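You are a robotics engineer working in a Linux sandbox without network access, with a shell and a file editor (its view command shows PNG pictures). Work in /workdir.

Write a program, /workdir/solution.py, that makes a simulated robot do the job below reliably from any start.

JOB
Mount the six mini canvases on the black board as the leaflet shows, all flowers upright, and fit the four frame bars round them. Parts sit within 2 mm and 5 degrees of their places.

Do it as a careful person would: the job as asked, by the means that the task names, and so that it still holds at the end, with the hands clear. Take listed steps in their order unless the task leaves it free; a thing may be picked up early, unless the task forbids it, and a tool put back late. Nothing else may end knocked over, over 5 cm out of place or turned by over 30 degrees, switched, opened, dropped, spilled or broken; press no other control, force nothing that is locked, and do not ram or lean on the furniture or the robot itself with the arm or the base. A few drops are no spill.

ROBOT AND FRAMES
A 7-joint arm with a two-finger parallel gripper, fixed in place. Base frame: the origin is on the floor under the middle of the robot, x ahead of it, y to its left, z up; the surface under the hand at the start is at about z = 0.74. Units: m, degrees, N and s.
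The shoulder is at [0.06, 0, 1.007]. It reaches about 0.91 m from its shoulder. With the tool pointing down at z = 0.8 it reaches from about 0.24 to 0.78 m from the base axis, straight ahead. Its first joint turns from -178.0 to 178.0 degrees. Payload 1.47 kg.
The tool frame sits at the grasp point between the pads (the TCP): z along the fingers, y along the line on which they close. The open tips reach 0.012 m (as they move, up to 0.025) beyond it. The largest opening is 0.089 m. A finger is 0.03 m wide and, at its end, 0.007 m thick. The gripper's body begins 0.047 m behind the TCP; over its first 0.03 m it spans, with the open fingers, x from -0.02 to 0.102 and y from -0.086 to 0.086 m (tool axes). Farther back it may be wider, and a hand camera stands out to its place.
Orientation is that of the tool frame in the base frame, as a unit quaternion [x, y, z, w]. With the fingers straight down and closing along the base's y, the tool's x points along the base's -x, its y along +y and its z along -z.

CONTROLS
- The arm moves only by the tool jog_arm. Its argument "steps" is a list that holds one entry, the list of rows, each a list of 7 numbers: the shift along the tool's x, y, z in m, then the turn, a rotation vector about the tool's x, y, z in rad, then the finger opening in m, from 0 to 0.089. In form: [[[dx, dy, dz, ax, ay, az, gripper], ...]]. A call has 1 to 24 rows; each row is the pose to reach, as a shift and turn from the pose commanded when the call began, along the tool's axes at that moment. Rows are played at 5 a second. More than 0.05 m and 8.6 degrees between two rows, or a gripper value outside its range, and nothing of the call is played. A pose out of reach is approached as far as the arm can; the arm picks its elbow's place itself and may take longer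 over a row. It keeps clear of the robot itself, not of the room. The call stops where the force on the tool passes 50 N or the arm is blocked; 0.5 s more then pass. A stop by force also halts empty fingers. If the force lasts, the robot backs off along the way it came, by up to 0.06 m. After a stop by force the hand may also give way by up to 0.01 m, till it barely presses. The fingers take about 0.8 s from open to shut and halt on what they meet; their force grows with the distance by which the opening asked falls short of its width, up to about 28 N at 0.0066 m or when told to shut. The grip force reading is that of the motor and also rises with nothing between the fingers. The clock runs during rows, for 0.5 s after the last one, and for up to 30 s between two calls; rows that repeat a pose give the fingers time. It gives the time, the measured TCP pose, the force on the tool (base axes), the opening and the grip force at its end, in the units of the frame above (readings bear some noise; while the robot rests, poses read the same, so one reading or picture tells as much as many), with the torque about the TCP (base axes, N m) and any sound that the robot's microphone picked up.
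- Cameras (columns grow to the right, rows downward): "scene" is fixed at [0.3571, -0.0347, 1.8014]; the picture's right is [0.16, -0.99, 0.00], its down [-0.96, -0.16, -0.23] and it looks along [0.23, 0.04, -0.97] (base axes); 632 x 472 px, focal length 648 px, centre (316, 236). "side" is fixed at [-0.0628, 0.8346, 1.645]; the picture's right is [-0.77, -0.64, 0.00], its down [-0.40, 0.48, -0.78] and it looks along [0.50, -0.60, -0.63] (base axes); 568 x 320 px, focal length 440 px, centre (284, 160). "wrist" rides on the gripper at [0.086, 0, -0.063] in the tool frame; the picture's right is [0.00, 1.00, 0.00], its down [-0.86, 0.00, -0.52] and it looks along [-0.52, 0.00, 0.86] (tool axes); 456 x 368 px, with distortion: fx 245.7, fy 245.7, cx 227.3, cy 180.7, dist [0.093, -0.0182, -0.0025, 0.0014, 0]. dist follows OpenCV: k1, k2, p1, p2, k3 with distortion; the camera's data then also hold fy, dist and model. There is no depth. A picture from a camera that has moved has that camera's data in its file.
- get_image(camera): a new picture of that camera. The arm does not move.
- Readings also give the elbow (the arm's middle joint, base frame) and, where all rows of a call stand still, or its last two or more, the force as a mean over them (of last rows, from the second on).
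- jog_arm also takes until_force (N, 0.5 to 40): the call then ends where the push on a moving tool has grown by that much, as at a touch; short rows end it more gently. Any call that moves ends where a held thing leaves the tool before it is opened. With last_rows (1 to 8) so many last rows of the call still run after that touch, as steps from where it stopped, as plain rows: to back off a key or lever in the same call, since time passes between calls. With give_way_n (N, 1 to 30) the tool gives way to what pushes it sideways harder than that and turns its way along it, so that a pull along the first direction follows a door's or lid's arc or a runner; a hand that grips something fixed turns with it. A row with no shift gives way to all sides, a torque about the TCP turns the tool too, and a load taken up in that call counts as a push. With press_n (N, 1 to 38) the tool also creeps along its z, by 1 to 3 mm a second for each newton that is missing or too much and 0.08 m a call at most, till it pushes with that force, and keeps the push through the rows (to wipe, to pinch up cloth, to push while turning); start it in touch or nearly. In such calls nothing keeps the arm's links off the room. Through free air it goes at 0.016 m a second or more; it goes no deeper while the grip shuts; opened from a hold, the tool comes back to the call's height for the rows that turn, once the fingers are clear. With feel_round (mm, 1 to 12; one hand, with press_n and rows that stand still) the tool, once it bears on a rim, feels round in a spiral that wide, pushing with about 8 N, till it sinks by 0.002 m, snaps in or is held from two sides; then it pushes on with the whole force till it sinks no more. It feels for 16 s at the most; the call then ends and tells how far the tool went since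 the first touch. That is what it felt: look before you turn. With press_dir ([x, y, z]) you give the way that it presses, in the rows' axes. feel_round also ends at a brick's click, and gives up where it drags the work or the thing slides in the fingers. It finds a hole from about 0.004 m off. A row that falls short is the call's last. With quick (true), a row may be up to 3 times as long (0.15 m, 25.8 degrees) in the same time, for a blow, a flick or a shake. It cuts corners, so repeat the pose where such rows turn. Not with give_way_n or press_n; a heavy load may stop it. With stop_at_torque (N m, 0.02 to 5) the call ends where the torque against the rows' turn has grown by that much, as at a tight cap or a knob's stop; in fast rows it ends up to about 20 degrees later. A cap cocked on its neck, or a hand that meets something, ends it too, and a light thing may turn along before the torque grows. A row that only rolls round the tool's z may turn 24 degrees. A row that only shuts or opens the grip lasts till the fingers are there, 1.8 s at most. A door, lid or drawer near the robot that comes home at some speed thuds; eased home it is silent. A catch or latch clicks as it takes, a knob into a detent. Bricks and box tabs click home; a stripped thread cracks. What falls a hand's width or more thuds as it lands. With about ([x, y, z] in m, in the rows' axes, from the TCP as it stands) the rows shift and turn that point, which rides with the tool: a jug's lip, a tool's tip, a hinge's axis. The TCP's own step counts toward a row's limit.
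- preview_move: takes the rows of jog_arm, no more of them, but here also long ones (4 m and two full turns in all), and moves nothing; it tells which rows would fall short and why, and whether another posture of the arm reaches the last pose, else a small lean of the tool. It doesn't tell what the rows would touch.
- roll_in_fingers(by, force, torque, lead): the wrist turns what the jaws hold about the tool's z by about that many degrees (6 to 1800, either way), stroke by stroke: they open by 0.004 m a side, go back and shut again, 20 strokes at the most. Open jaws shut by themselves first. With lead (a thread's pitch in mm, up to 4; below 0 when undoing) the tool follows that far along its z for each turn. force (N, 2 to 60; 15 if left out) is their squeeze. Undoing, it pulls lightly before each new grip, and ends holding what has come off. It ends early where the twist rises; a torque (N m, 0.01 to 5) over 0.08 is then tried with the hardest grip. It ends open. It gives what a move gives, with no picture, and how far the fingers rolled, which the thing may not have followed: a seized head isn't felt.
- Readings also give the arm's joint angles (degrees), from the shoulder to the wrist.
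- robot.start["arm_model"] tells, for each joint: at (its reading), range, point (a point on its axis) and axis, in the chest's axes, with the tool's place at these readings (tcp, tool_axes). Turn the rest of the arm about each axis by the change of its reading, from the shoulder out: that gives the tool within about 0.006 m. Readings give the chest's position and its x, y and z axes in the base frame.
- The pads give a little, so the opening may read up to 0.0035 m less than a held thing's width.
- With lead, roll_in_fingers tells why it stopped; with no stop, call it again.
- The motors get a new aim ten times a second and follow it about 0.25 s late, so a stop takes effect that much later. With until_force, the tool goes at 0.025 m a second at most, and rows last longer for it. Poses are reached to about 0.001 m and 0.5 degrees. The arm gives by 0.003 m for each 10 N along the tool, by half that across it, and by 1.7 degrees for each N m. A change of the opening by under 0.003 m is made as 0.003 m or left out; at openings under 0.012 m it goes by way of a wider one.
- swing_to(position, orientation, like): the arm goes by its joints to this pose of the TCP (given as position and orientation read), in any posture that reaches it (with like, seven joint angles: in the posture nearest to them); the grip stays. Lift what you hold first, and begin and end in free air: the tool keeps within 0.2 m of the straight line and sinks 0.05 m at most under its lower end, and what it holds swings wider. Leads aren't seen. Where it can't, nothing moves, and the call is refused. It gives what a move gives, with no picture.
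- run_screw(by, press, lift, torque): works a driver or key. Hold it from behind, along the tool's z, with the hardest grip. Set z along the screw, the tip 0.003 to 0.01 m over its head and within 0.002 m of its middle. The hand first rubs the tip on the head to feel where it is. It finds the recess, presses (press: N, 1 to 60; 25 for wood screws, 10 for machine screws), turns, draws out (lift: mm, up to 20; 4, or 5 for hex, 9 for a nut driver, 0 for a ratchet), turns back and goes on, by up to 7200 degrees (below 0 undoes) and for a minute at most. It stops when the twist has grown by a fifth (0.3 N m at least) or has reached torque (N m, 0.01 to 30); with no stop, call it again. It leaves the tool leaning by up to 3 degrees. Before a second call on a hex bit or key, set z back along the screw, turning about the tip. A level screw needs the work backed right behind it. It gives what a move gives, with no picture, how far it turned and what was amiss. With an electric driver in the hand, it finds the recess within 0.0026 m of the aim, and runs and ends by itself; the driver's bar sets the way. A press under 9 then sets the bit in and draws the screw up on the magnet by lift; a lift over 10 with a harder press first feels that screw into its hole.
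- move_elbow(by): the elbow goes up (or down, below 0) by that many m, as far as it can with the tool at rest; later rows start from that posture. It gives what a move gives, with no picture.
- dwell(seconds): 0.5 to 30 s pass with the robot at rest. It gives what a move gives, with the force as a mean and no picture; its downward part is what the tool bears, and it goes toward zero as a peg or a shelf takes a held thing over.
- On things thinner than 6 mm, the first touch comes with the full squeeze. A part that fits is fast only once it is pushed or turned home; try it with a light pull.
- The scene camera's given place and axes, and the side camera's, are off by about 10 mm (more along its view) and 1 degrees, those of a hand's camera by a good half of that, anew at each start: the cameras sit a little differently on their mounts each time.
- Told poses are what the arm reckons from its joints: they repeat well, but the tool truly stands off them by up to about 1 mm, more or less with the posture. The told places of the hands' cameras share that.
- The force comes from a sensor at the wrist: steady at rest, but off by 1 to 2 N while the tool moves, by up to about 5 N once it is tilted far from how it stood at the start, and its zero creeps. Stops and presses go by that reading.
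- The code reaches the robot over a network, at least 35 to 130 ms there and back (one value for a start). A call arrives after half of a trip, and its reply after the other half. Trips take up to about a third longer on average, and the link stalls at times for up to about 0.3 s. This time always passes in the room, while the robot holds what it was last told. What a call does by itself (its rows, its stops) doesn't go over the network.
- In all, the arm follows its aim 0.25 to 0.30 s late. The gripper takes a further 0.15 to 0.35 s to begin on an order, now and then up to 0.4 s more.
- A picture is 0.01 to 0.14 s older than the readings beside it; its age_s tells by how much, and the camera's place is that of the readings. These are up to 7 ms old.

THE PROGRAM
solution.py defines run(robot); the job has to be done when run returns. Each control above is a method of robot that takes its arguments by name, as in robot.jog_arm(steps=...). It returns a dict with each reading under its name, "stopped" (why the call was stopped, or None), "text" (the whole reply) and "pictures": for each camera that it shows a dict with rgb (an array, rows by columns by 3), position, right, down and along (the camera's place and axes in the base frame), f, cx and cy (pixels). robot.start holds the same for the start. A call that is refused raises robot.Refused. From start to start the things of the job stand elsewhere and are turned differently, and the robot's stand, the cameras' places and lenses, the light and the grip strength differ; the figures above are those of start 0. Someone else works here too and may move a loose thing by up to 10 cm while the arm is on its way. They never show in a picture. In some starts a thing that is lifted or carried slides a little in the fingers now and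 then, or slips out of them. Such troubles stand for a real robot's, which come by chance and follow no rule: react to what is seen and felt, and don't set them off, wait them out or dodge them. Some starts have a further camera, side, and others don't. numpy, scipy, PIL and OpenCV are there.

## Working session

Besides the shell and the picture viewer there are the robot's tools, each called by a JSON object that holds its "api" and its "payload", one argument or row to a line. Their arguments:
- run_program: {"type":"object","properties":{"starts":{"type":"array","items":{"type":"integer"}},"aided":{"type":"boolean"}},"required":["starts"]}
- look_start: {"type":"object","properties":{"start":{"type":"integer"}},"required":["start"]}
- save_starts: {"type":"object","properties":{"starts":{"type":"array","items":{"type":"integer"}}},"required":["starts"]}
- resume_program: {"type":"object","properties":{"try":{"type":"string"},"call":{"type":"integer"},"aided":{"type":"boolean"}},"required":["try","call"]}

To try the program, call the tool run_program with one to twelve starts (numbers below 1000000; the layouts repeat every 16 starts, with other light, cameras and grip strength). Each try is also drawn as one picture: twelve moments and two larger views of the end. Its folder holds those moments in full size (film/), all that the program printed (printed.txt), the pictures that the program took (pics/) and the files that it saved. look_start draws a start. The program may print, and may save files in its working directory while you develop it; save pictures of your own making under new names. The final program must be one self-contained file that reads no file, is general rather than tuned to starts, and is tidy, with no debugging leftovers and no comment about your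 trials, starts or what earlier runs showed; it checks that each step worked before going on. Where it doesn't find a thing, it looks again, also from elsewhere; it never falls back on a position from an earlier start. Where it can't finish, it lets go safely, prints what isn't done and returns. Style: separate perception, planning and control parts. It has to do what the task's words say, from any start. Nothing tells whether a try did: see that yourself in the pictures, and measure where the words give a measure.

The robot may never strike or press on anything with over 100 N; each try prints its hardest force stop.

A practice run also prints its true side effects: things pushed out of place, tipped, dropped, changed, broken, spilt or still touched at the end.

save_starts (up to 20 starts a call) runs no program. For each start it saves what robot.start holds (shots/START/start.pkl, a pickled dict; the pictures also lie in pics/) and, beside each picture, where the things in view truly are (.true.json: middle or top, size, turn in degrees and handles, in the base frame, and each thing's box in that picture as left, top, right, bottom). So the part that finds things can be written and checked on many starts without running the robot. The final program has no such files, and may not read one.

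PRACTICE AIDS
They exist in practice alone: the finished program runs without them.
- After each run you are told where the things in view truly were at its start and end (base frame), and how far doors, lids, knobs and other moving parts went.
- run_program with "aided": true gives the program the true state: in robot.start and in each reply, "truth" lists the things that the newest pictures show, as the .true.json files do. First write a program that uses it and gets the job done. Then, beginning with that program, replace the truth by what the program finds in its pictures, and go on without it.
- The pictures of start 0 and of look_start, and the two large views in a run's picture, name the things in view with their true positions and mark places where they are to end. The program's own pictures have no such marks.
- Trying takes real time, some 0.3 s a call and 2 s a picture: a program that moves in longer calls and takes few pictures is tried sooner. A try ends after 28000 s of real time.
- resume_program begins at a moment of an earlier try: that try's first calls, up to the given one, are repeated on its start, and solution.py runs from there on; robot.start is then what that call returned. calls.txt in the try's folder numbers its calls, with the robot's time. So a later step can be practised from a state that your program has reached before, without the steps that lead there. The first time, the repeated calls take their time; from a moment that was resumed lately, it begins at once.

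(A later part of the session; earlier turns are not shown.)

```bash
cd /workdir; sed -n 1080,1560p solution.py
```

```text
        fits = identify_bar(focus.pose, pictures, solids) if focus and is_bar(focus.kind) else []
        self.add_bars([entry for entry in fits if entry[1].support >= SURE], pictures)
        if len(self.bars()) < 4:
            self.add_bars(fits + find_bars(pictures, self.table, solids, [bar.pose for bar in self.bars()]), pictures)
        for part in self.loose():
            if is_shown(part, pictures):
                part.pose = right_way_round(part, pictures, self.things(part)[0])

    def add_bars(self, fits, pictures):
        for kind, found in sorted(fits, key=lambda entry: -entry[1].score):
            bar = Part(kind, found.pose, found.support)
            if (len(self.bars()) < 4 and not any(map(bar.overlaps, self.parts))
                    and is_plausible_bar(kind, found, pictures, self.table, self.things()[0])):
                self.parts.append(bar)

    def place_leaflet(self, foot):
        """Takes note of the leaflet, unless it wasn't seen or would stand where other things lie."""
        if foot is not None:
            if distance_outside(self.things()[1], leaflet_prism(foot).planes[None]).min(initial=1.0) > -0.008:
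                self.leaflet = foot

    def is_on_board(self, part):
        return np.all(np.abs(carry(invert(self.board), part.pose[:3, 3])[:2]) < np.array(SLAB[:2]) / 2 + 0.01)

    def is_board_clear(self):
        """Whether all loose parts have been seen to lie off the board."""
        return all(part.support > 0 and not self.is_on_board(part) for part in self.loose())

    def confirm(self, part, pictures):
        """Measures a part that lies near a seat, and notes whether it sits right down in that seat."""
        part.seat = None
        for seat in self.free_seats(part.kind):
            place = self.board @ seat
            if apart(place, part.pose)[0] < 0.015:
                solids = self.things(without=part)[0]
                found = find_seated(part, place, pictures, solids)
                seen = Part(part.kind, found.pose)
                seen.pose = right_way_round(seen, pictures, solids)
                if found.support > 0.55 and is_home(seen, place):
                    offset = invert(place) @ seen.pose
                    part.seat = seat
                    part.pose = place if is_bar(part.kind) else place @ shift(z=-offset[2, 3]) @ level(offset)
        return part.seat is not None


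# ======================================================================================
# Planning
# ======================================================================================

WRIST_LENGTH, WRIST_OFFSET, ARM_LENGTH = 0.247, 0.076, 0.649
MOST_WINDING = 172.0
CARRY_HEIGHT = 0.065
HOVER = 0.045
LET_GO = 0.0018
PITCHES = (0, 8, -8, 16, -16, 24, -24, 32)
SHORT_PULLS, LONG_PULLS = (0.015, 0.03), (0.045, 0.07)

Grasp = collections.namedtuple('Grasp', 'hold width opening cost')  # hold: the tool's pose in the part's frame
Load = collections.namedtuple('Load', 'shape in_tool')


def winding(tool):
    """About how far the arm's last joint is turned from its middle."""
    return wrap(bearing(tool[:3, 3]) - heading(tool))


def body_points(tool, opening, load=None):
    """Points on the hand and on what it carries."""
    points = carry(tool, hand_solids(round(opening * 1000))[0])
    return np.vstack([points, carry(tool @ load.in_tool, load.shape.wire)]) if load else points


def grasp_options(part):
    """Ways to take a part from above.

    A bar is best held where the camera sees one of its ends. In tight places the thin finger tips alone go in.
    A lying bar can also be taken across its diagonal, which reaches farther.
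    """
    rest, size = part.rest()
    depths = {min(0.014, 0.006 + 0.3 * size[2]): 0, 0.006: 5}
    for yaw, depth in itertools.product((0, 90, 180, 270), depths):
        length, width = size[1::-1] if yaw % 180 else size[:2]
        if width > 0.075:
            continue
        choices = [(0.0, 0), (0.012, 2), (-0.012, 2)]
        if is_bar(part.kind):
            choices = [(length / 2 - 0.085, 0), (0.045, 1), (0.06, 3), (0.0, 4), (-0.03, 6), (-0.06, 7),
                       (length / 2 - 0.02, 12), (0.02 - length / 2, 16)]
        for (offset, cost), pitch in itertools.product(choices, PITCHES):
            tips = size[2] / 2 - depth + heel_drop(pitch)
            hold = rest @ turn('z', yaw) @ shift(offset, 0, tips) @ down(0, pitch) @ shift(z=-tip_reach(width))
            yield Grasp(hold, width, None, cost + depths[depth] + (pitch / 11) ** 2 + 2 * (width > 0.06))
    if is_bar(part.kind) and size[1] > size[2]:
        yield from (grasp._replace(cost=10) for sense in (1, -1) for grasp in rolling_grasps(part, sense))


def rolling_grasps(part, sense):
    """Ways to take a part for a roll about its x axis in that sense.

    A bar is taken near an end. Whatever lies flat is taken with the hand leaning against the roll: a bar across
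    its diagonal, a canvas by the sides of the end that will be uppermost.
    """
    rest, (length, width, height) = part.rest()
    if width > 0.05:
        corner = shift(0, sense * 0.028, 0.002 - height / 2) @ down(-90 * sense, 58)
        yield Grasp(rest @ corner @ shift(PAD_WIDTH / 2, 0, -tip_reach(length)), length, None, 0)
        return
    slant, low = (15, 0.0025) if width > height else (0, height - 0.010)
    across = carry(turn('x', -slant), (0, width, height - low))[1]
    for offset, yaw in itertools.product((0.065, -0.065) if is_bar(part.kind) else (0.0,), (0, 180)):
        tips = shift(offset, sense * width / 2, low - height / 2) @ turn('x', -sense * slant)
        hold = rest @ tips @ shift(y=-sense * across / 2) @ down(yaw) @ shift(z=-tip_reach(across))
        yield Grasp(hold, across, None, 0)


def tipping_grasps(part):
    """The grasps for a roll that turns a part upright, each with the sense of that roll."""
    senses = [sense for sense in (1, -1) if sense * part.rest()[0][2, 1] > -0.5]
    return [(grasp, sense) for sense in senses for grasp in rolling_grasps(part, sense)]


def rolled_over(part, sense):
    """A part's poses past its balance and fallen over, in the frame of the edge on which it then leans."""
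    rest, (_, width, height) = part.rest()
    rolls, lower = ((108, 180), -1) if width > 0.05 else ((70 if width > height else 42, 90), 1)
    return [turn('x', sense * roll) @ shift(0, sense * width / 2, lower * height / 2) @ invert(rest) for roll in rolls]


class Planner:
    """Chooses views, grasps and routes that are in reach and clear of what the scene holds."""

    def __init__(self, shoulder, scene):
        self.shoulder, self.scene = np.array(shoulder), scene
        self.variety, self.dice = 0.0, np.random.default_rng(0)
        self.stops = []

    def whim(self):
        """A random cost, so that a step that has failed is next tried in another way."""
        return self.variety * self.dice.random()

    def note_stop(self, tool, opening):
        """Remembers where the fingers met something unseen on their way down."""
        self.stops.append((tool[:2, 3], body_points(tool, opening)[:, 2].min()))

    def is_barred(self, tool, opening):
        return any(np.linalg.norm(tool[:2, 3] - place) < 0.012
                   and body_points(tool, opening)[:, 2].min() < height - 0.002 for place, height in self.stops)

    def reach_left(self, tool):
        wrist = tool[:3, 3] - WRIST_LENGTH * tool[:3, 2] - self.shoulder
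        along = wrist @ tool[:3, 2]
        across = np.linalg.norm(wrist - along * tool[:3, 2])
        folded = min(np.linalg.norm(wrist[:2]) - 0.19, np.linalg.norm(wrist) - 0.235)
        return min(ARM_LENGTH - np.hypot(along, across - WRIST_OFFSET), folded)

    def effort(self, tool):
        """How awkward a working pose is for the arm; infinite where it can't be had."""
        left = min(self.reach_left(tool), self.reach_left(shift(z=HOVER) @ tool))
        if left < 0.004 or abs(winding(tool)) > MOST_WINDING:
            return np.inf
        return 3 * ramp(left, 0.03, 0.0) + ramp(np.linalg.norm(tool[:2, 3]), 0.42, 0.34) + (winding(tool) / 130) ** 4

    def clearance(self, tool, opening, things):
        """The hand's distance from the table, the leaflet and the things, given as planes and points."""
        points, planes = hand_solids(round(opening * 1000))
        points = carry(tool, points)
        solids, wire = things
        near = wire[np.linalg.norm(wire - tool[:3, 3], axis=1) < 0.07]
        low = points[points[:, 2] < wire[:, 2].max(initial=0.0) + 0.02]
        return min(points[:, 2].min() - self.scene.table + 0.003, self.leaflet_distance(points) - 0.008,
                   distance_outside(low, solids).min(initial=1.0),
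                   distance_outside(near, carry_planes(tool, planes)).min(initial=1.0))

    def leaflet_distance(self, points):
        if self.scene.leaflet is None:
            return 1.0
        return distance_outside(points, leaflet_prism(self.scene.leaflet).planes[None]).min()

    def is_open_air(self, tool, opening, load=None):
        return self.reach_left(tool) > 0.002 and self.leaflet_distance(body_points(tool, opening, load)) > 0.008

    def view(self, target, distance, mount, aside=(0, 0, 0), yaw=0.0, pitch=None):
        """A tool pose from which the camera, moved aside by so much, looks at the target; or None."""
        radius = np.linalg.norm(target[:2])
        pitch = np.interp(radius, (0.35, 0.6, 0.85), (-4, 14, 32)) if pitch is None else pitch
        for more, farther in itertools.product((0, 8, -8, 16, -16, -24), (0, 0.04)):
            turned = down(bearing(target) + yaw, pitch + more)
            sight = np.array([0.0, -0.08, 1.0]) * (distance + farther)
            tool = shift(*(target + aside - carry(turned @ mount, sight))) @ turned
            if self.reach_left(tool) > 0.015 and self.is_open_air(tool, WIDE_OPEN):
                return tool
        return None

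    def with_opening(self, grasp, part, things):
        """The grasp with the widest opening that lets the fingers down round the part; or None."""
        tool = part.pose @ grasp.hold
        if self.is_barred(tool, grasp.width + 0.004) or self.clearance(tool, grasp.width + 0.004, things) <= 0.001:
            return None
        for play, cost in ((0.008, 0), (0.005, 1), (0.003, 4), (0.002, 8)):
            opening = min(grasp.width + 2 * play, WIDE_OPEN)
            gap = min(self.clearance(part.raised(lift) @ tool, width, things)
                      for lift, width in ((0, opening), (0, grasp.width), (0.012, opening), (HOVER, opening)))
            if gap > min(play / 2, 0.0025):
                return grasp._replace(opening=opening, cost=grasp.cost + cost)
        return None

    def transfer(self, part, goals, grasps=None):
        """The best grasp for taking a part to one of the goals, and that goal's index; or two Nones."""
        things = self.scene.things(part)
        vacant = [index for index, goal in enumerate(goals) if self.is_vacant(part, goal)]
        options = [(grasp.cost + self.effort(part.pose @ grasp.hold) + self.whim(), grasp)
                   for grasp in grasps or grasp_options(part)]
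        best = (np.inf, None, None)
        for cost, grasp in sorted(options, key=lambda option: option[0]):
            opened = cost < best[0] and vacant and self.with_opening(grasp, part, things)
            if opened:
                cost += opened.cost - grasp.cost
                for total, index in sorted((cost + self.effort(goals[index] @ grasp.hold) + self.whim(), index)
                                           for index in vacant):
                    if total < best[0] and self.can_release(goals[index] @ grasp.hold, grasp.width, things):
                        best = (total, opened, index)
        return best[1:]

    def urgency(self, part):
        """Sorts first what was dropped, then what lies on top of other things, stands upright, or is near."""
        underside = part.wire[:, 2].mean() - part.rest()[1][2] / 2
        return (part.support > 0, underside < self.scene.table + 0.012, not part.is_upright,
                np.linalg.norm(part.pose[:2, 3]))

    def in_the_way(self, part, place, margin=0.002):
        """The loose parts that keep a part from being lowered to a place."""
        ghosts = [Part(part.kind, shift(z=lift) @ place) for lift in (0, 0.012, 0.024, 0.036)]
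        return [other for other in self.scene.loose() if other is not part
                and any(ghost.distance(other) < margin for ghost in ghosts)]

    def is_vacant(self, part, place):
        return not self.in_the_way(part, place)

    def is_within_reach(self, kind, place):
        """Whether a part that stands upright can be set down at a place, by reach and by the leaflet."""
        return any(self.effort(place @ grasp.hold) + grasp.cost < 8
                   and self.is_open_air(place @ grasp.hold, grasp.width) for grasp in grasp_options(Part(kind, place)))

    def board_pull(self, distances):
        """The shortest slide of the board towards the robot that leaves its free seats within reach; or None."""
        scene = self.scene
        for distance, aside in itertools.product(distances, (0, -25, 25)):
            slide = shift(*carry(turn('z', bearing(scene.board[:3, 3]) + aside), (-distance, 0, 0)))
            board = shift(z=0.004) @ slide @ scene.board
            beyond = invert(shift(*slide[:3, 3] * 0.008 / distance)) @ slide @ scene.board
            places = [(kind, beyond @ seat) for kind in KINDS for seat in scene.free_seats(kind)]
            if (distance_outside(carry(board, SLAB_SHAPE.wire), scene.loose_solids()).min() > 0.003
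                    and all(self.is_within_reach(*place) for place in places)):
                return slide
        return None

    def is_trapped(self, part):
        """Whether a part lies far out and close behind the board, and the board can be pulled away from it."""
        board = BARE_BOARD.placed(self.scene.board)
        return (np.linalg.norm(part.pose[:2, 3]) > max(np.linalg.norm(self.scene.board[:2, 3]) + 0.1, 0.72)
                and part.distance_from((board.planes, board.wire)) < 0.032
                and self.scene.fitted() and self.board_pull(LONG_PULLS) is not None)

    def topple(self, part, pivots):
        """How to tip a part over at one of the pivots: the grasp, its pose past the balance, and the one it falls to.

        A bar is gripped on the -x side of its pivot.
        """
        options = []
        for (grasp, sense), pivot, yaw in itertools.product(tipping_grasps(part), pivots, (0, 180)):
            leaning, fallen = (pivot @ turn('z', yaw) @ place for place in rolled_over(part, sense))
            tool = leaning @ grasp.hold
            if (invert(pivot) @ tool)[0, 3] < 0.02:
                cost = self.effort(part.pose @ grasp.hold) + self.effort(tool) + self.whim()
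                options.append((cost + 10 * np.linalg.norm(carry(tool, (0, 0, -0.25))[:2]), grasp, leaning, fallen))
        things = self.scene.things(part)
        for cost, grasp, leaning, fallen in sorted(options, key=lambda option: option[0]):
            if (cost < np.inf and Part(part.kind, leaning).distance_from(things) > 0.025
                    and self.can_release(leaning @ grasp.hold @ shift(z=-0.03), grasp.width, things)):
                opened = self.transfer(part, [leaning], [grasp])[0]
                if opened:
                    return opened, leaning, fallen
        return None

    def push(self, spot, slide, things):
        """The shut hand's pose on a spot from which it can make that slide, and the slide; or None."""
        options = []
        for yaw, pitch, (axis, share) in itertools.product((0, 90, 180, 270), PITCHES, (('y', 1.0), ('x', 0.47))):
            tool = spot @ shift(z=share * heel_drop(pitch)) @ down(yaw) @ turn(axis, pitch) @ shift(z=-tip_reach(0))
            options.append((self.whim() + (pitch / 11) ** 2 + self.effort(tool) + self.effort(slide @ tool), tool))
        for cost, tool in sorted(options, key=lambda option: option[0]):
            if cost < np.inf and all(self.can_release(end, 0.0, things) for end in (tool, slide @ tool)):
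                return tool, slide
        return None

    def drag(self, part):
        """A push that slides a part to where the fingers get round it, or else to where it has most room; or None."""
        rest, size = part.rest()
        top, things = part.pose @ rest @ shift(z=size[2] / 2), self.scene.things(part)
        rests_flat = lean(top) < 12
        spot = top if rests_flat else shift(*part.crest()) @ turn('z', heading(top))
        least_gap = min(part.distance_from(things), 0.001) - 0.001
        options = []
        for distance, angle in itertools.product((0.015, 0.03, 0.048), range(0, 360, 45)):
            slide = shift(*carry(turn('z', heading(top) + angle), (distance, 0, 0)))
            way = [Part(part.kind, step @ part.pose) for step in between(np.eye(4), slide, 0.005, 1.0)]
            gaps = [ghost.distance_from(things) for ghost in way]
            if min(gaps) > least_gap and self.leaflet_distance(way[-1].wire) > 0.005:
                stays_up = rests_flat and (size[1] > size[2] or angle % 180 == 0)
                frees = stays_up and self.can_take(way[-1], grasp_options(way[-1]), things)
                far_out = max(np.linalg.norm(way[-1].pose[:2, 3]) - 0.72, 0.0)
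                cost = distance if frees else 0.1 - min(gaps[-1], 0.02) + abs(distance - 0.03) / 2 + far_out
                options.append((cost + 0.008 * self.whim(), slide))
        plans = (self.push(spot, slide, things) for _, slide in sorted(options, key=lambda option: option[0]))
        return next(filter(None, plans), None)

    def slide_home(self, canvas, place):
        """A push that slides a canvas over its block, so that it drops on; or None."""
        over = shift(z=canvas.pose[2, 3] - place[2, 3]) @ level(place)
        return self.push(canvas.pose @ shift(z=CANVAS[2] / 2), over @ invert(level(canvas.pose)),
                         self.scene.things(canvas))

    def can_take(self, part, grasps, things):
        return any(self.effort(part.pose @ grasp.hold) < 5 and self.with_opening(grasp, part, things)
                   for grasp in grasps)

    def can_release(self, tool, width, things):
        return all(self.clearance(shift(z=lift) @ tool, width + 2 * LET_GO, things) > 0.0005
                   for lift in (0, 0.012, HOVER))

    def can_seat(self, tool, width, part):
        return (self.reach_left(tool) > 0.001 and abs(winding(tool)) < MOST_WINDING + 3
                and self.clearance(tool, width, self.scene.things(without=part)) > -0.001)

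    def free_spots(self, size, pictures, solids):
        """Clear patches of that length and width on the table or on a mat, within easy reach."""
        grid = lattice(np.linspace(-1, 1, 15), np.linspace(-1, 1, 7), [0]) * (*size[:2], 0)
        margin = np.sign(grid) * (0.02, 0.03, 0)
        spots = []
        for radius, angle, yaw in itertools.product(np.arange(0.36, 0.61, 0.04), range(-36, 37, 9), (0, 90)):
            spot = turn('z', angle) @ shift(radius, 0, self.scene.table) @ turn('z', yaw)
            room, middle = carry(spot, grid / 2 + margin), carry(spot, grid / 3 + margin / 2)
            if room[:, 0].min() > 0.26 and distance_outside(room + [0, 0, 0.012], solids).min() > 0.004:
                surfaces = (('table', 0, room), ('mat', MAT, middle))
                spots += [spot @ shift(z=height) for surface, height, points in surfaces
                          if paint_share(pictures, points, PAINTS[surface], least_seen=0.97) > 0.93]
        return spots

    def free_places(self, part, pictures):
        """Places where a part can rest as it does now; if it has to be tipped, where it can be taken for that."""
        rest, size = part.rest()
        things = self.scene.things(part)
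        places = [spot @ shift(z=size[2] / 2) @ turn('z', yaw) @ invert(rest)
                  for spot in self.free_spots(size, pictures, things[0]) for yaw in (0, 180)]
        grasps = [] if part.is_upright else [grasp for grasp, _ in tipping_grasps(part)]
        return [place for place in places if self.can_take(Part(part.kind, place), grasps, things)] or places

    def free_place(self, part, pictures, hold, otherwise):
        """The free place that is easiest to reach with the part as it is held."""
        return min(self.free_places(part, pictures), default=otherwise,
                   key=lambda place: self.effort(place @ hold) + 2 * apart(place, part.pose)[0])

    def lifted(self, tool, opening, load):
        """The pose raised, if need be, until the hand and its load pass over everything on the table."""
        lowest = body_points(tool, opening, load)[:, 2].min()
        return shift(z=max(self.scene.table + CARRY_HEIGHT - lowest, 0.0)) @ tool

    def route(self, start, last_joint, goal, opening, load=None):
        """Waypoints up, across and down to the goal; the hand turns midway, drawn in as far as needed."""
        ends = [self.lifted(end, opening, load) for end in (start, goal)]
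        places = np.array([(bearing(end[:3, 3]), np.linalg.norm(end[:2, 3]), end[2, 3]) for end in ends])
        wound = last_joint + wrap(winding(start) - last_joint), winding(goal)
        if abs(wound[1] - wound[0]) > 330 and abs(wound[0] + wrap(wound[1] - wound[0])) < 185:
            wound = wound[0], wound[0] + wrap(wound[1] - wound[0])
        tilts = [turn('z', -heading(end)) @ pose(end[:3, :3]) for end in ends]
        turning = abs(wound[1] - wound[0])
        count = int(max(apart(*ends)[0] / 0.04, turning / 7, apart(*tilts)[1] / 7)) + 1
        best = (np.inf, None)
        for radius, rise in itertools.product((1.0, 0.62, 0.54, 0.46), (0.0, 0.05)):
            way = []
            steps = count + 8 * (radius < 1 or rise > 0)
            for share in np.linspace(0, 1, steps + 1):
                azimuth, out, height = places[0] + share * (places[1] - places[0])
                midway = ramp(min(share, 1 - share), 0.0, 0.25)
                turned = ramp(share, 0.15, 0.85)
                place = turn('z', azimuth) @ shift(out - midway * max(out - radius, 0.0), 0, height + midway * rise)
                tilt = tilts[0] @ twist(turned * untwist(invert(tilts[0]) @ tilts[1]))
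                way.append(self.lifted(place @ turn('z', -np.interp(turned, (0, 1), wound)) @ tilt, opening, load))
            blocked = sum(not self.is_open_air(tool, opening, load) for tool in way)
            if blocked < best[0]:
                best = (blocked, way)
            if not blocked:
                break
        return best[1] + [goal]


# ======================================================================================
# Control
# ======================================================================================

class Trouble(Exception):
    """A step that didn't work out."""


class Arm:
    """Moves the tool to poses in the base frame, and takes wrist pictures."""

    MOST_ROWS = 24

    def __init__(self, robot):
        self.robot = robot
        self.camera = None
        self.asked = WIDE_OPEN
        self.read(robot.start)

    def read(self, reply):
        self.tool = pose(Rotation.from_quat(reply['orientation']).as_matrix(), reply['position'])
        self.opening = reply['gripper_width']
        self.joints = np.array(reply['joint angles'])
        self.stopped = reply.get('stopped')

    def call(self, control, **arguments):
        try:
            return control(**arguments)
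        except self.robot.Refused as refusal:
            raise Trouble(f'the robot refused a call ({refusal})') from refusal

    def play(self, places, opening=None, **options):
        """One call through the given poses."""
        self.asked = self.asked if opening is None else float(np.clip(opening, 0.0, WIDE_OPEN))
        rows = [[*map(float, untwist(invert(self.tool) @ place)), self.asked] for place in places]
        self.read(self.call(self.robot.jog_arm, steps=[rows], **options))

    def follow(self, waypoints, opening=None, pace=0.04, **options):
        """Goes along straight lines through the waypoints; says whether it got there without a stop."""
        waypoints = list(waypoints)
        while waypoints:
            places = [place for start, end in zip([self.tool] + waypoints, waypoints)
                      for place in between(start, end, pace, 7.5)]
            count = 1
            while count < min(len(places), self.MOST_ROWS) and apart(self.tool, places[count])[1] < 150:
                count += 1
            self.play(places[:count], opening, **options)
            if self.stopped or not is_near(self.tool, places[count - 1], 0.006, 4):
                return False
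            waypoints = places[count:]
        return True

    def move(self, *waypoints, **options):
        if not self.follow(waypoints, **options):
            raise Trouble(f'a move ended early ({(self.stopped or "out of reach").split(";")[0]})')

    def settle(self, target, distance=0.00025, angle=0.15):
        """Corrects small errors until the readings show the target."""
        for _ in range(4):
            if is_near(self.tool, target, distance, angle):
                break
            self.move(target, target)

    def feel(self, target, force, pace=0.003, **options):
        """Goes slowly towards the target; says whether it touched something on the way."""
        self.follow([target], pace=pace, until_force=force, **options)
        return bool(self.stopped)

    def bear_down(self, force, way=()):
        """Creeps straight down until the tool pushes with that force, and keeps it up along a way."""
        self.play([self.tool] * 6 + list(way), press_n=force, press_dir=[*map(float, -self.tool[2, :3])])

    def grip(self, opening):
        self.play([self.tool] * 2, opening)

    def holds(self):
        return self.opening > self.asked + 0.004

    def swing(self, target, posture):
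        quaternion = Rotation.from_matrix(target[:3, :3]).as_quat()
        self.read(self.call(self.robot.swing_to, position=[*map(float, target[:3, 3])],
                            orientation=[*map(float, quaternion)], like=[*map(float, posture)]))

    def look(self):
        shot = self.call(self.robot.get_image, camera='wrist')['pictures']['wrist']
```

```bash
cd /workdir; sed -n 1560,2031p solution.py
```

```text
        shot = self.call(self.robot.get_image, camera='wrist')['pictures']['wrist']
        self.camera = self.camera or Camera(shot, self.tool)
        return Picture(shot, self.camera, self.tool, self.opening)


# ======================================================================================
# The job
# ======================================================================================

FACING_OUT = (0, -10, 0, 110, 0, 30, 0)
USUAL, NEAR, FAR = 0.69, 0.48, 0.82
SURVEY_RADII = (USUAL, NEAR, FAR)
SURVEY_DISTANCE = 0.33
SURVEY_BEARINGS = (-33, -22, -11, 0, 11, 22, 33)
CALIBRATION_VIEWS = ((0, 36), (-80, 24), (-60, -8), (0, -10), (60, -8), (80, 24))
NUDGES = ((0, 0), (0, 0), (0, 1.2), (0, -1.2), (1.2, 0), (-1.2, 0))
MITRE_ROOM = 0.004
MOST_ATTEMPTS = 32


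class Job:
    def __init__(self, robot):
        self.arm = Arm(robot)
        self.scene = Scene()
        chest = pose(np.array(robot.start['chest axes']).T, robot.start['chest position'])
        self.planner = Planner(carry(chest, robot.start['arm_model']['point'][1]), self.scene)
        self.held = self.in_tool = self.taken_from = None
        self.overview = []

    # Moving and looking

    def travel(self, goal, opening=None):
        """Takes the hand and its load to a pose in free air."""
        arm = self.arm
        self.keep_posture()
        load = self.held and Load(self.held.shape, self.in_tool)
        way = self.planner.route(arm.tool, arm.joints[6], goal, arm.opening if opening is None else opening, load)
        try:
            arm.move(*way, goal, opening=opening)
        finally:
            self.note_load()

    def note_load(self):
        if self.held:
            self.held.pose = self.arm.tool @ self.in_tool

    def take_views(self, target, distance, asides=((0, 0, 0),), **options):
        pictures = []
        for aside in asides:
            view = self.planner.view(np.array(target), distance, self.arm.camera.mount, aside, **options)
            if view is not None:
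                self.travel(view, None if self.held else WIDE_OPEN)
                pictures.append(self.arm.look())
        return pictures

    def take_pair(self, part, direction):
        """Two close views of a part, apart along a direction; the nearer one first."""
        aside = 0.07 * direction * (1 if direction @ (self.arm.tool - part.pose)[:3, 3] > 0 else -1)
        return self.take_views(part.pose[:3, 3], 0.24 if is_bar(part.kind) else 0.19, [aside, -aside])

    def take_overview(self, radius):
        bearings = sorted(SURVEY_BEARINGS, reverse=bearing(self.arm.tool[:3, 3]) > 0)
        pictures = [picture for angle in bearings for picture in self.take_views(
            carry(turn('z', angle), (radius, 0, self.scene.table)), SURVEY_DISTANCE)]
        self.overview = (self.overview + pictures)[-2 * len(bearings):]
        return pictures

    def lookout(self):
        return shift(0.5, 0, self.scene.table + 0.27) @ down(0, 38)

    def keep_posture(self):
        """Swings the empty hand back to the lookout if the arm's joints have wandered towards their limits."""
        arm = self.arm
        if not self.held and (np.abs(arm.joints[[0, 2, 4]]).max() > 100 or arm.joints[5] < 0):
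            arm.follow([shift(z=max(self.scene.table + 0.16 - arm.tool[2, 3], 0.0)) @ arm.tool])
            arm.follow(self.planner.route(arm.tool, arm.joints[6], self.lookout(), arm.opening))
            self.face_out()

    def face_out(self):
        """Swings the hand to the lookout, its camera outwards; if no way is found, the posture stays."""
        for _ in range(3):
            with contextlib.suppress(Trouble):
                self.arm.swing(self.lookout(), FACING_OUT)
                return
        self.arm.follow(self.planner.route(self.arm.tool, self.arm.joints[6], self.lookout(), self.arm.opening))

    def prepare(self):
        """Turns the hand's camera outwards, finds the leaflet and the board, and calibrates the camera."""
        arm, scene = self.arm, self.scene
        self.face_out()
        pictures = [arm.look()]
        for attempt in range(5):
            board = sight_board(pictures, scene.table)
            scene.place_leaflet(find_leaflet(pictures, scene.table))
            if board is not None and self.calibrate(board):
                return
            pictures = self.take_overview(SURVEY_RADII[attempt % 2])
        raise Trouble('the camera could not be calibrated on the board')

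    def calibrate(self, board):
        scene, camera = self.scene, self.arm.camera
        pictures, sightings = [], []
        for yaw, pitch in CALIBRATION_VIEWS:
            for picture in self.take_views(board[:3, 3], 0.24, yaw=yaw, pitch=pitch):
                seen = find_board([picture], BARE_BOARD, scene.table, FREE, like=heading(board)).pose
                if seen is not None:
                    board = seen
                    pictures.append(picture)
                    sightings.append(invert(picture.eye) @ seen)
        if len(pictures) < 4:
            return False
        mount, board, agrees = calibrate(pictures, sightings)
        if agrees:
            camera.mount, camera.mount_doubt = mount, 0.003
            scene.board = board @ turn('z', 180 * (board[0, 1] < 0))
            scene.table = board[2, 3] - SLAB[2]
        return agrees

    def survey(self, radius=USUAL):
        """Looks over the whole work place."""
        scene = self.scene
        pictures = self.take_overview(radius)
        scene.locate_board(pictures)
        scene.update(pictures)
        scene.place_leaflet(find_leaflet(pictures, scene.table))

    def find_board_again(self):
        """Looks at the board from above, and from farther off if it isn't where it was."""
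        middle = self.scene.board[:3, 3]
        for distance, aside in ((0.28, (0, 0, 0)), (0.36, (0, 0.08, 0)), (0.36, (-0.08, -0.08, 0))):
            pictures = self.take_views(middle, distance, [aside])
            self.note_load()
            if pictures and self.scene.locate_board(pictures):
                return pictures
        raise Trouble('the board is not to be seen')

    def inspect(self, kind):
        """Finds a loose part of a kind and measures it from close by; gives it and the pictures."""
        scene = self.scene
        radii, wanted = itertools.cycle(SURVEY_RADII), len(scene.free_seats(kind))
        for attempt in range(6):
            if len(scene.loose(kind)) < wanted:
                self.survey(next(radii))
                wanted = 1
            doubtful = [bar for bar in scene.loose() if is_bar(kind) and is_bar(bar.kind)]
            if scene.loose(kind):
                part = min(scene.loose(kind), key=self.planner.urgency)
            elif doubtful:
                part = doubtful[attempt % len(doubtful)]
            else:
                continue
            part, pictures = self.examine(part)
            if part and part.kind == kind:
                return part, pictures
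        raise Trouble(f'the {part_name(kind)} was not found')

    def examine(self, part):
        """Looks at a part from two sides, or four if in doubt; gives what lies there now, and the pictures."""
        aim, pictures = level(part.pose), []
        for axis in (1, 0):
            pictures += self.take_pair(part, aim[:3, axis])
            if not pictures:
                raise Trouble(f'the {part_name(part.kind)} is out of reach')
            self.scene.update(pictures, part)
            near = [other for other in self.scene.loose() if apart(other.pose, aim)[0] < 0.03
                    and (other.kind == part.kind or is_bar(other.kind) and is_bar(part.kind))]
            part = min(near, key=lambda other: apart(other.pose, aim)[0], default=part)
            if near and part.support >= SURE and len(pictures) > 1:
                break
        return (part if near else None), pictures

    # Handling

    def pick(self, part, grasp, pictures):
        self.close_on(part, grasp, pictures)
        self.held, self.in_tool, self.taken_from = part, invert(self.arm.tool) @ part.pose, part.pose
        self.arm.move(shift(z=0.02) @ self.arm.tool, pace=0.01)

    def close_on(self, part, grasp, pictures):
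        """Checks from just above that the part is still there, feels its way down and grips it."""
        arm = self.arm
        self.travel(part.raised(HOVER) @ part.pose @ grasp.hold, grasp.opening)
        picture = arm.look()
        solids = self.scene.things(without=part)[0]
        found = fit(part.shape, part.pose, pictures + [picture], RESTING, solids)
        if rate(part.shape, found.pose, [picture], solids).support < 0.5 or apart(found.pose, part.pose)[0] > 0.004:
            raise Trouble(f'the {part_name(part.kind)} is no longer where it was')
        part.pose = found.pose
        target = part.pose @ grasp.hold
        arm.move(part.raised(0.026) @ target)
        arm.settle(part.raised(0.026) @ target, 0.0005, 0.3)
        if arm.feel(target, 4):
            arm.bear_down(2)
            if apart(arm.tool, target)[0] > 0.004:
                self.planner.note_stop(arm.tool, arm.opening)
                raise Trouble(f'something is in the way of the fingers at the {part_name(part.kind)}')
        else:
            arm.settle(target, 0.0005, 0.3)
        arm.grip(grasp.width - 0.01 if grasp.width > 0.025 else 0.0)
        if abs(arm.opening - grasp.width) > 0.004:
            raise Trouble(f'the fingers did not close on the {part_name(part.kind)}')

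    def check_load(self):
        """Measures how the part sits in the fingers; gives the picture."""
        part, picture = self.held, self.arm.look()
        self.note_load()
        found = find_held(part, picture)
        if found.support < 0.5 or not self.arm.holds():
            raise Trouble(f'the {part_name(part.kind)} is not in the fingers as it should be')
        part.pose = found.pose
        if not is_bar(part.kind):
            part.pose = right_way_round(part, [picture], NO_SOLIDS)
        self.in_tool = invert(picture.tool) @ part.pose
        return picture

    def release(self, play=LET_GO):
        """Eases the push, opens the fingers a little and takes them straight up."""
        arm = self.arm
        self.note_load()
        arm.play([shift(z=0.0015) @ arm.tool] * 4, arm.opening + 2 * play)
        self.held = None
        arm.move(shift(z=0.025) @ arm.tool, pace=0.008)

    def seating_pose(self, seat):
        return self.scene.board @ seat @ invert(self.in_tool)

    def hovering_pose(self, seat, height):
        """The tool's pose with its load over a seat; a bar stands off outwards, clear of its neighbours' mitres."""
        return shift(z=height) @ self.seating_pose(seat @ shift(y=MITRE_ROOM * is_bar(self.held.kind)))

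    def align(self, seat, height):
        """Brings the held part over its seat, by pictures that show both."""
        arm = self.arm
        for _ in range(5):
            if not self.planner.can_seat(self.seating_pose(seat), arm.opening, self.held):
                raise Trouble(f'the {part_name(self.held.kind)} cannot be put in its place as it is held')
            hover = self.hovering_pose(seat, height)
            if not is_near(arm.tool, hover, 0.035, 25):
                self.travel(self.hovering_pose(seat, max(height, 0.04)))
            else:
                arm.move(hover, hover, pace=0.01)
            if not self.scene.track_board([self.check_load()]):
                self.find_board_again()
            elif is_near(arm.tool, self.hovering_pose(seat, height), 0.003, 2.0):
                return
        raise Trouble(f'the {part_name(self.held.kind)} did not come to rest over its place')

    def insert(self, seat):
        """Lowers the held part onto its block or dowels; where it meets their top, it tries close by."""
        arm, part = self.arm, self.held
        self.align(seat, 0.04)
        for nudge in NUDGES:
            self.align(seat, 0.014)
            goal = shift(*self.scene.board[:3, :2] @ nudge / 1000) @ self.seating_pose(seat)
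            arm.move(shift(z=0.013) @ goal, pace=0.002)
            arm.settle(shift(z=0.013) @ goal)
            arm.feel(shift(z=-0.002) @ goal, 5, pace=0.002)
            arm.bear_down(4)
            if arm.tool[2, 3] < goal[2, 3] + 0.003 and arm.holds():
                break
            arm.move(shift(z=goal[2, 3] + 0.014 - arm.tool[2, 3]) @ arm.tool, pace=0.005)
        else:
            raise Trouble(f'the {part_name(part.kind)} does not go home')
        self.release()
        arm.move(shift(z=0.035) @ arm.tool, shift(z=0.035) @ arm.tool, opening=WIDE_OPEN)
        pictures = [arm.look()]
        part.pose = self.scene.board @ seat
        if not (self.scene.track_board(pictures) and self.scene.confirm(part, pictures)):
            raise Trouble(f'the {part_name(part.kind)} does not seem to sit in its place')

    def set_down(self, place):
        goal = place @ invert(self.in_tool)
        self.travel(shift(z=0.03) @ goal)
        self.let_down(0.05)

    def let_down(self, depth):
        """Lowers the load until it rests on something, and lets go."""
        if self.arm.feel(shift(z=-depth) @ self.arm.tool, 3):
            self.arm.bear_down(2)
        self.release(0.004)

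    def free_hand(self):
        """Puts down whatever the hand holds and takes the hand up, clear of the work."""
        arm = self.arm
        arm.grip(arm.asked)
        self.note_load()
        with contextlib.suppress(Trouble):
            if self.held and arm.holds():
                arm.move(shift(z=0.02) @ arm.tool, pace=0.01)
                self.set_down(self.planner.free_place(self.held, self.overview, invert(self.in_tool), self.taken_from))
        with contextlib.suppress(Trouble):
            if self.held and arm.holds():
                self.let_down(arm.tool[2, 3] - self.scene.table)
        if self.held:
            self.held.pose = shift(z=self.scene.table + 0.015 - self.held.pose[2, 3]) @ self.held.pose
            self.held.support, self.held = 0.0, None
        if arm.holds():
            arm.grip(arm.opening + 0.005)
        arm.follow([shift(z=max(self.scene.table + 0.11 - arm.tool[2, 3], 0.0)) @ arm.tool], pace=0.02)

    # The steps

    def mount(self, kind):
        """Takes one step towards having a part of a kind in its place."""
        scene, planner = self.scene, self.planner
        part, pictures = self.inspect(kind)
        if scene.is_on_board(part) and scene.track_board(pictures) and scene.confirm(part, pictures):
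            return
        if not part.is_upright:
            self.topple(part, pictures)
            return
        seats = scene.free_seats(kind)
        places = [scene.board @ seat for seat in seats]
        grasp, index = planner.transfer(part, places)
        if grasp:
            self.pick(part, grasp, pictures)
            self.insert(seats[index])
        elif not is_bar(kind) and is_near(places[0], part.pose, 0.02, 25) and planner.is_vacant(part, places[0]):
            self.push(part, planner.slide_home(part, places[0]))
        else:
            self.make_room(part, pictures, places)

    def make_room(self, part, pictures, places=()):
        """Removes what keeps a part from being taken to one of the places."""
        scene, planner = self.scene, self.planner
        if places and not any(planner.is_within_reach(part.kind, place) for place in places):
            self.pull_board(SHORT_PULLS + LONG_PULLS)
            return
        blockers = min((planner.in_the_way(part, place, 0.015) for place in places), key=len, default=[])
        neighbours = sorted((other for other in scene.loose() if other is not part and other.distance(part) < 0.02),
                            key=part.distance)
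        self.take_overview(NEAR)
        for other in blockers + [part] + neighbours:
            if planner.transfer(other, planner.free_places(other, self.overview))[0]:
                other, pictures = self.examine(other)
                if other:
                    self.park(other, pictures)
                return
        if planner.is_trapped(part):
            self.pull_board(LONG_PULLS)
        else:
            self.push(part, planner.drag(part))

    def push(self, part, plan):
        """Presses lightly on a part with the shut fingers, and slides it as planned."""
        arm = self.arm
        if not plan:
            raise Trouble(f'the {part_name(part.kind)} cannot be taken as it lies')
        tool, slide = plan
        self.travel(shift(z=0.02) @ tool, 0.0)
        arm.settle(shift(z=0.01) @ tool, 0.0005, 0.3)
        if not arm.feel(shift(z=-0.006) @ tool, 2, pace=0.002):
            raise Trouble(f'the {part_name(part.kind)} is no longer where it was')
        arm.bear_down(3, between(arm.tool, slide @ arm.tool, 0.003, 1.0))
        part.pose = slide @ part.pose
        arm.move(shift(z=0.03) @ arm.tool, pace=0.01)

    def park(self, part, pictures):
        places = self.planner.free_places(part, self.overview)
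        grasp, index = self.planner.transfer(part, places)
        if grasp is None:
            raise Trouble(f'the {part_name(part.kind)} cannot be moved aside')
        self.pick(part, grasp, pictures)
        self.set_down(places[index])

    def pull_board(self, distances):
        """Slides the board a little nearer, holding it by a mounted canvas."""
        scene, arm = self.scene, self.arm
        pictures = self.find_board_again()
        slide = self.planner.board_pull(distances)
        handles = [part for part in scene.fitted() if slide is not None and not is_bar(part.kind)]
        for part in sorted(handles, key=lambda canvas: apart(canvas.pose, scene.board)[0]):
            grasp, _ = self.planner.transfer(part, [part.pose])
            if grasp:
                self.close_on(part, grasp, pictures)
                arm.move(slide @ arm.tool, slide @ arm.tool, pace=0.003)
                self.release()
                scene.move_board(slide @ scene.board)
                self.find_board_again()
                return
        raise Trouble('the board cannot be pulled nearer')

    def look_for_holes(self, bar):
        """Looks at a lying bar's far side, or else its near side, for the dowel holes; says whether it saw one."""
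        middle, solids = bar.pose[:3, 3], self.scene.things(without=bar)[0]
        yaw = wrap(2 * (bearing(bar.pose[:3, 2]) - bearing(middle))) / 2
        for pitch, back in ((-15, 0.0), (40, 0.07)):
            aside = carry(turn('z', bearing(middle) + yaw), (-back, 0, 0))
            pictures = self.take_views(middle, 0.17, [aside], yaw=yaw, pitch=pitch)
            if any(darkness is not None for darkness in hole_darkness(bar, pictures, solids)):
                bar.pose = right_way_round(bar, pictures, solids)
                return True
        return False

    def topple(self, part, pictures):
        """Tips a part over: it is leant on one edge, past its balance, and let go.

        A bar's gripped end hangs over the edge of a mat for that, which leaves the lower finger room.
        """
        scene, arm = self.scene, self.arm
        if is_bar(part.kind):
            pivots = [edge @ shift(0.028) for edge in find_mat_edges(self.take_overview(USUAL - 0.07), scene.table)]
            plan = (lean(part.pose) > 135 or self.look_for_holes(part)) and self.planner.topple(part, pivots)
        else:
            pivots = self.planner.free_spots((0.07, 0.13), self.take_overview(NEAR), scene.things(part)[0])
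            own_spot = [shift(*part.pose[:2, 3], part.wire[:, 2].min()) @ turn('z', yaw) for yaw in (0, 45, 90, 135)]
            plan = self.planner.topple(part, pivots) or self.planner.topple(part, own_spot)
        if not plan:
            self.make_room(part, pictures)
            return
        grasp, leaning, fallen = plan
        self.pick(part, grasp, pictures)
        goal = leaning @ invert(self.in_tool)
        self.travel(shift(z=0.02) @ goal)
        arm.settle(shift(z=0.01) @ goal, 0.0005, 0.3)
        arm.feel(shift(z=-0.004) @ goal, 3, pace=0.002)
        arm.bear_down(2.5)
        arm.grip(arm.opening + 0.004)
        self.held, part.pose = None, fallen
        arm.move(arm.tool @ shift(z=-0.03), pace=0.003)
        arm.move(shift(z=0.04) @ arm.tool, pace=0.01)

    def check_board(self):
        """Measures every part on the board once more; says whether all of them sit in their places."""
        scene = self.scene
        self.find_board_again()
        pictures = self.take_views(scene.board[:3, 3], 0.26, [(0, 0.07, 0), (-0.07, 0, 0), (0, -0.07, 0)])
        return scene.track_board(pictures) and all([
            scene.confirm(part, pictures) or scene.confirm(part, self.take_pair(part, part.pose[:3, 1]))
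            for part in scene.fitted()])

    def complete(self, kinds):
        """Mounts these kinds of parts in their order, until a last look shows all of them in their places.

        After any trouble, what has been mounted so far is checked again.
        """
        attempts, is_disturbed = collections.Counter(), False
        while True:
            kind = next((kind for kind in kinds if self.scene.free_seats(kind)), None)
            stage = (kind, len(self.scene.fitted()))
            if attempts[stage] == MOST_ATTEMPTS:
                raise Trouble('the attempts are used up')
            self.planner.variety = 1.5 * min(attempts[stage], 8)
            attempts[stage] += 1
            try:
                if kind is not None:
                    self.mount(kind)
                elif self.check_board():
                    return
            except Trouble as trouble:
                print(f'Trying again: {trouble}.')
                self.free_hand()
                is_disturbed = True
            if is_disturbed and self.scene.is_board_clear():
                is_disturbed = False
                with contextlib.suppress(Trouble):
                    self.check_board()


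def run(robot):
    job = Job(robot)
    try:
        job.prepare()
        job.survey()
        job.complete(COLOURS)
        job.complete(KINDS)
        print('Done: the six canvases and the four frame bars sit in their places.')
    except Exception as trouble:
        missing = [part_name(kind) for kind in KINDS for _ in job.scene.free_seats(kind)]
        print(f'Stopped: {trouble}. Not done: {", ".join(missing) or "the last check"}.')
        with contextlib.suppress(Trouble):
            job.free_hand()
```

```bash
cd /workdir; ls; ls shots | wc -l; ls dev | head -100
```

```text
dev
pics
runs
shots
solution.py
src
start0
view
96
base0.py
build.py
core0.py
e.py
e1.py
e2.py
e3.py
ed.py
faces.pkl
final_v1.py
final_v2.py
final_v3.py
hook.py
lg.sh
lq.sh
lr.sh
metro.py
metro2.py
metro3.py
mk301.py
mkresume.py
off.py
pk.py
prog.py
raw.py
s301.pkl
sheet.py
stats.py
t1.py
t10.py
t11.py
t12.py
t13.py
t14.py
t15.py
t16.py
t17.py
t2.py
t3.py
t30.py
t301.py
t302.py
t303.py
t304.py
t305.py
t31.py
t4.py
t5.py
t6.py
t7.py
t8.py
t9.py
tt.py
x1.py
x2.py
x3.py
x4.py
x5.py
x6.py
x7.py
x8.py
xa.py
xr.py
xr301.py
```

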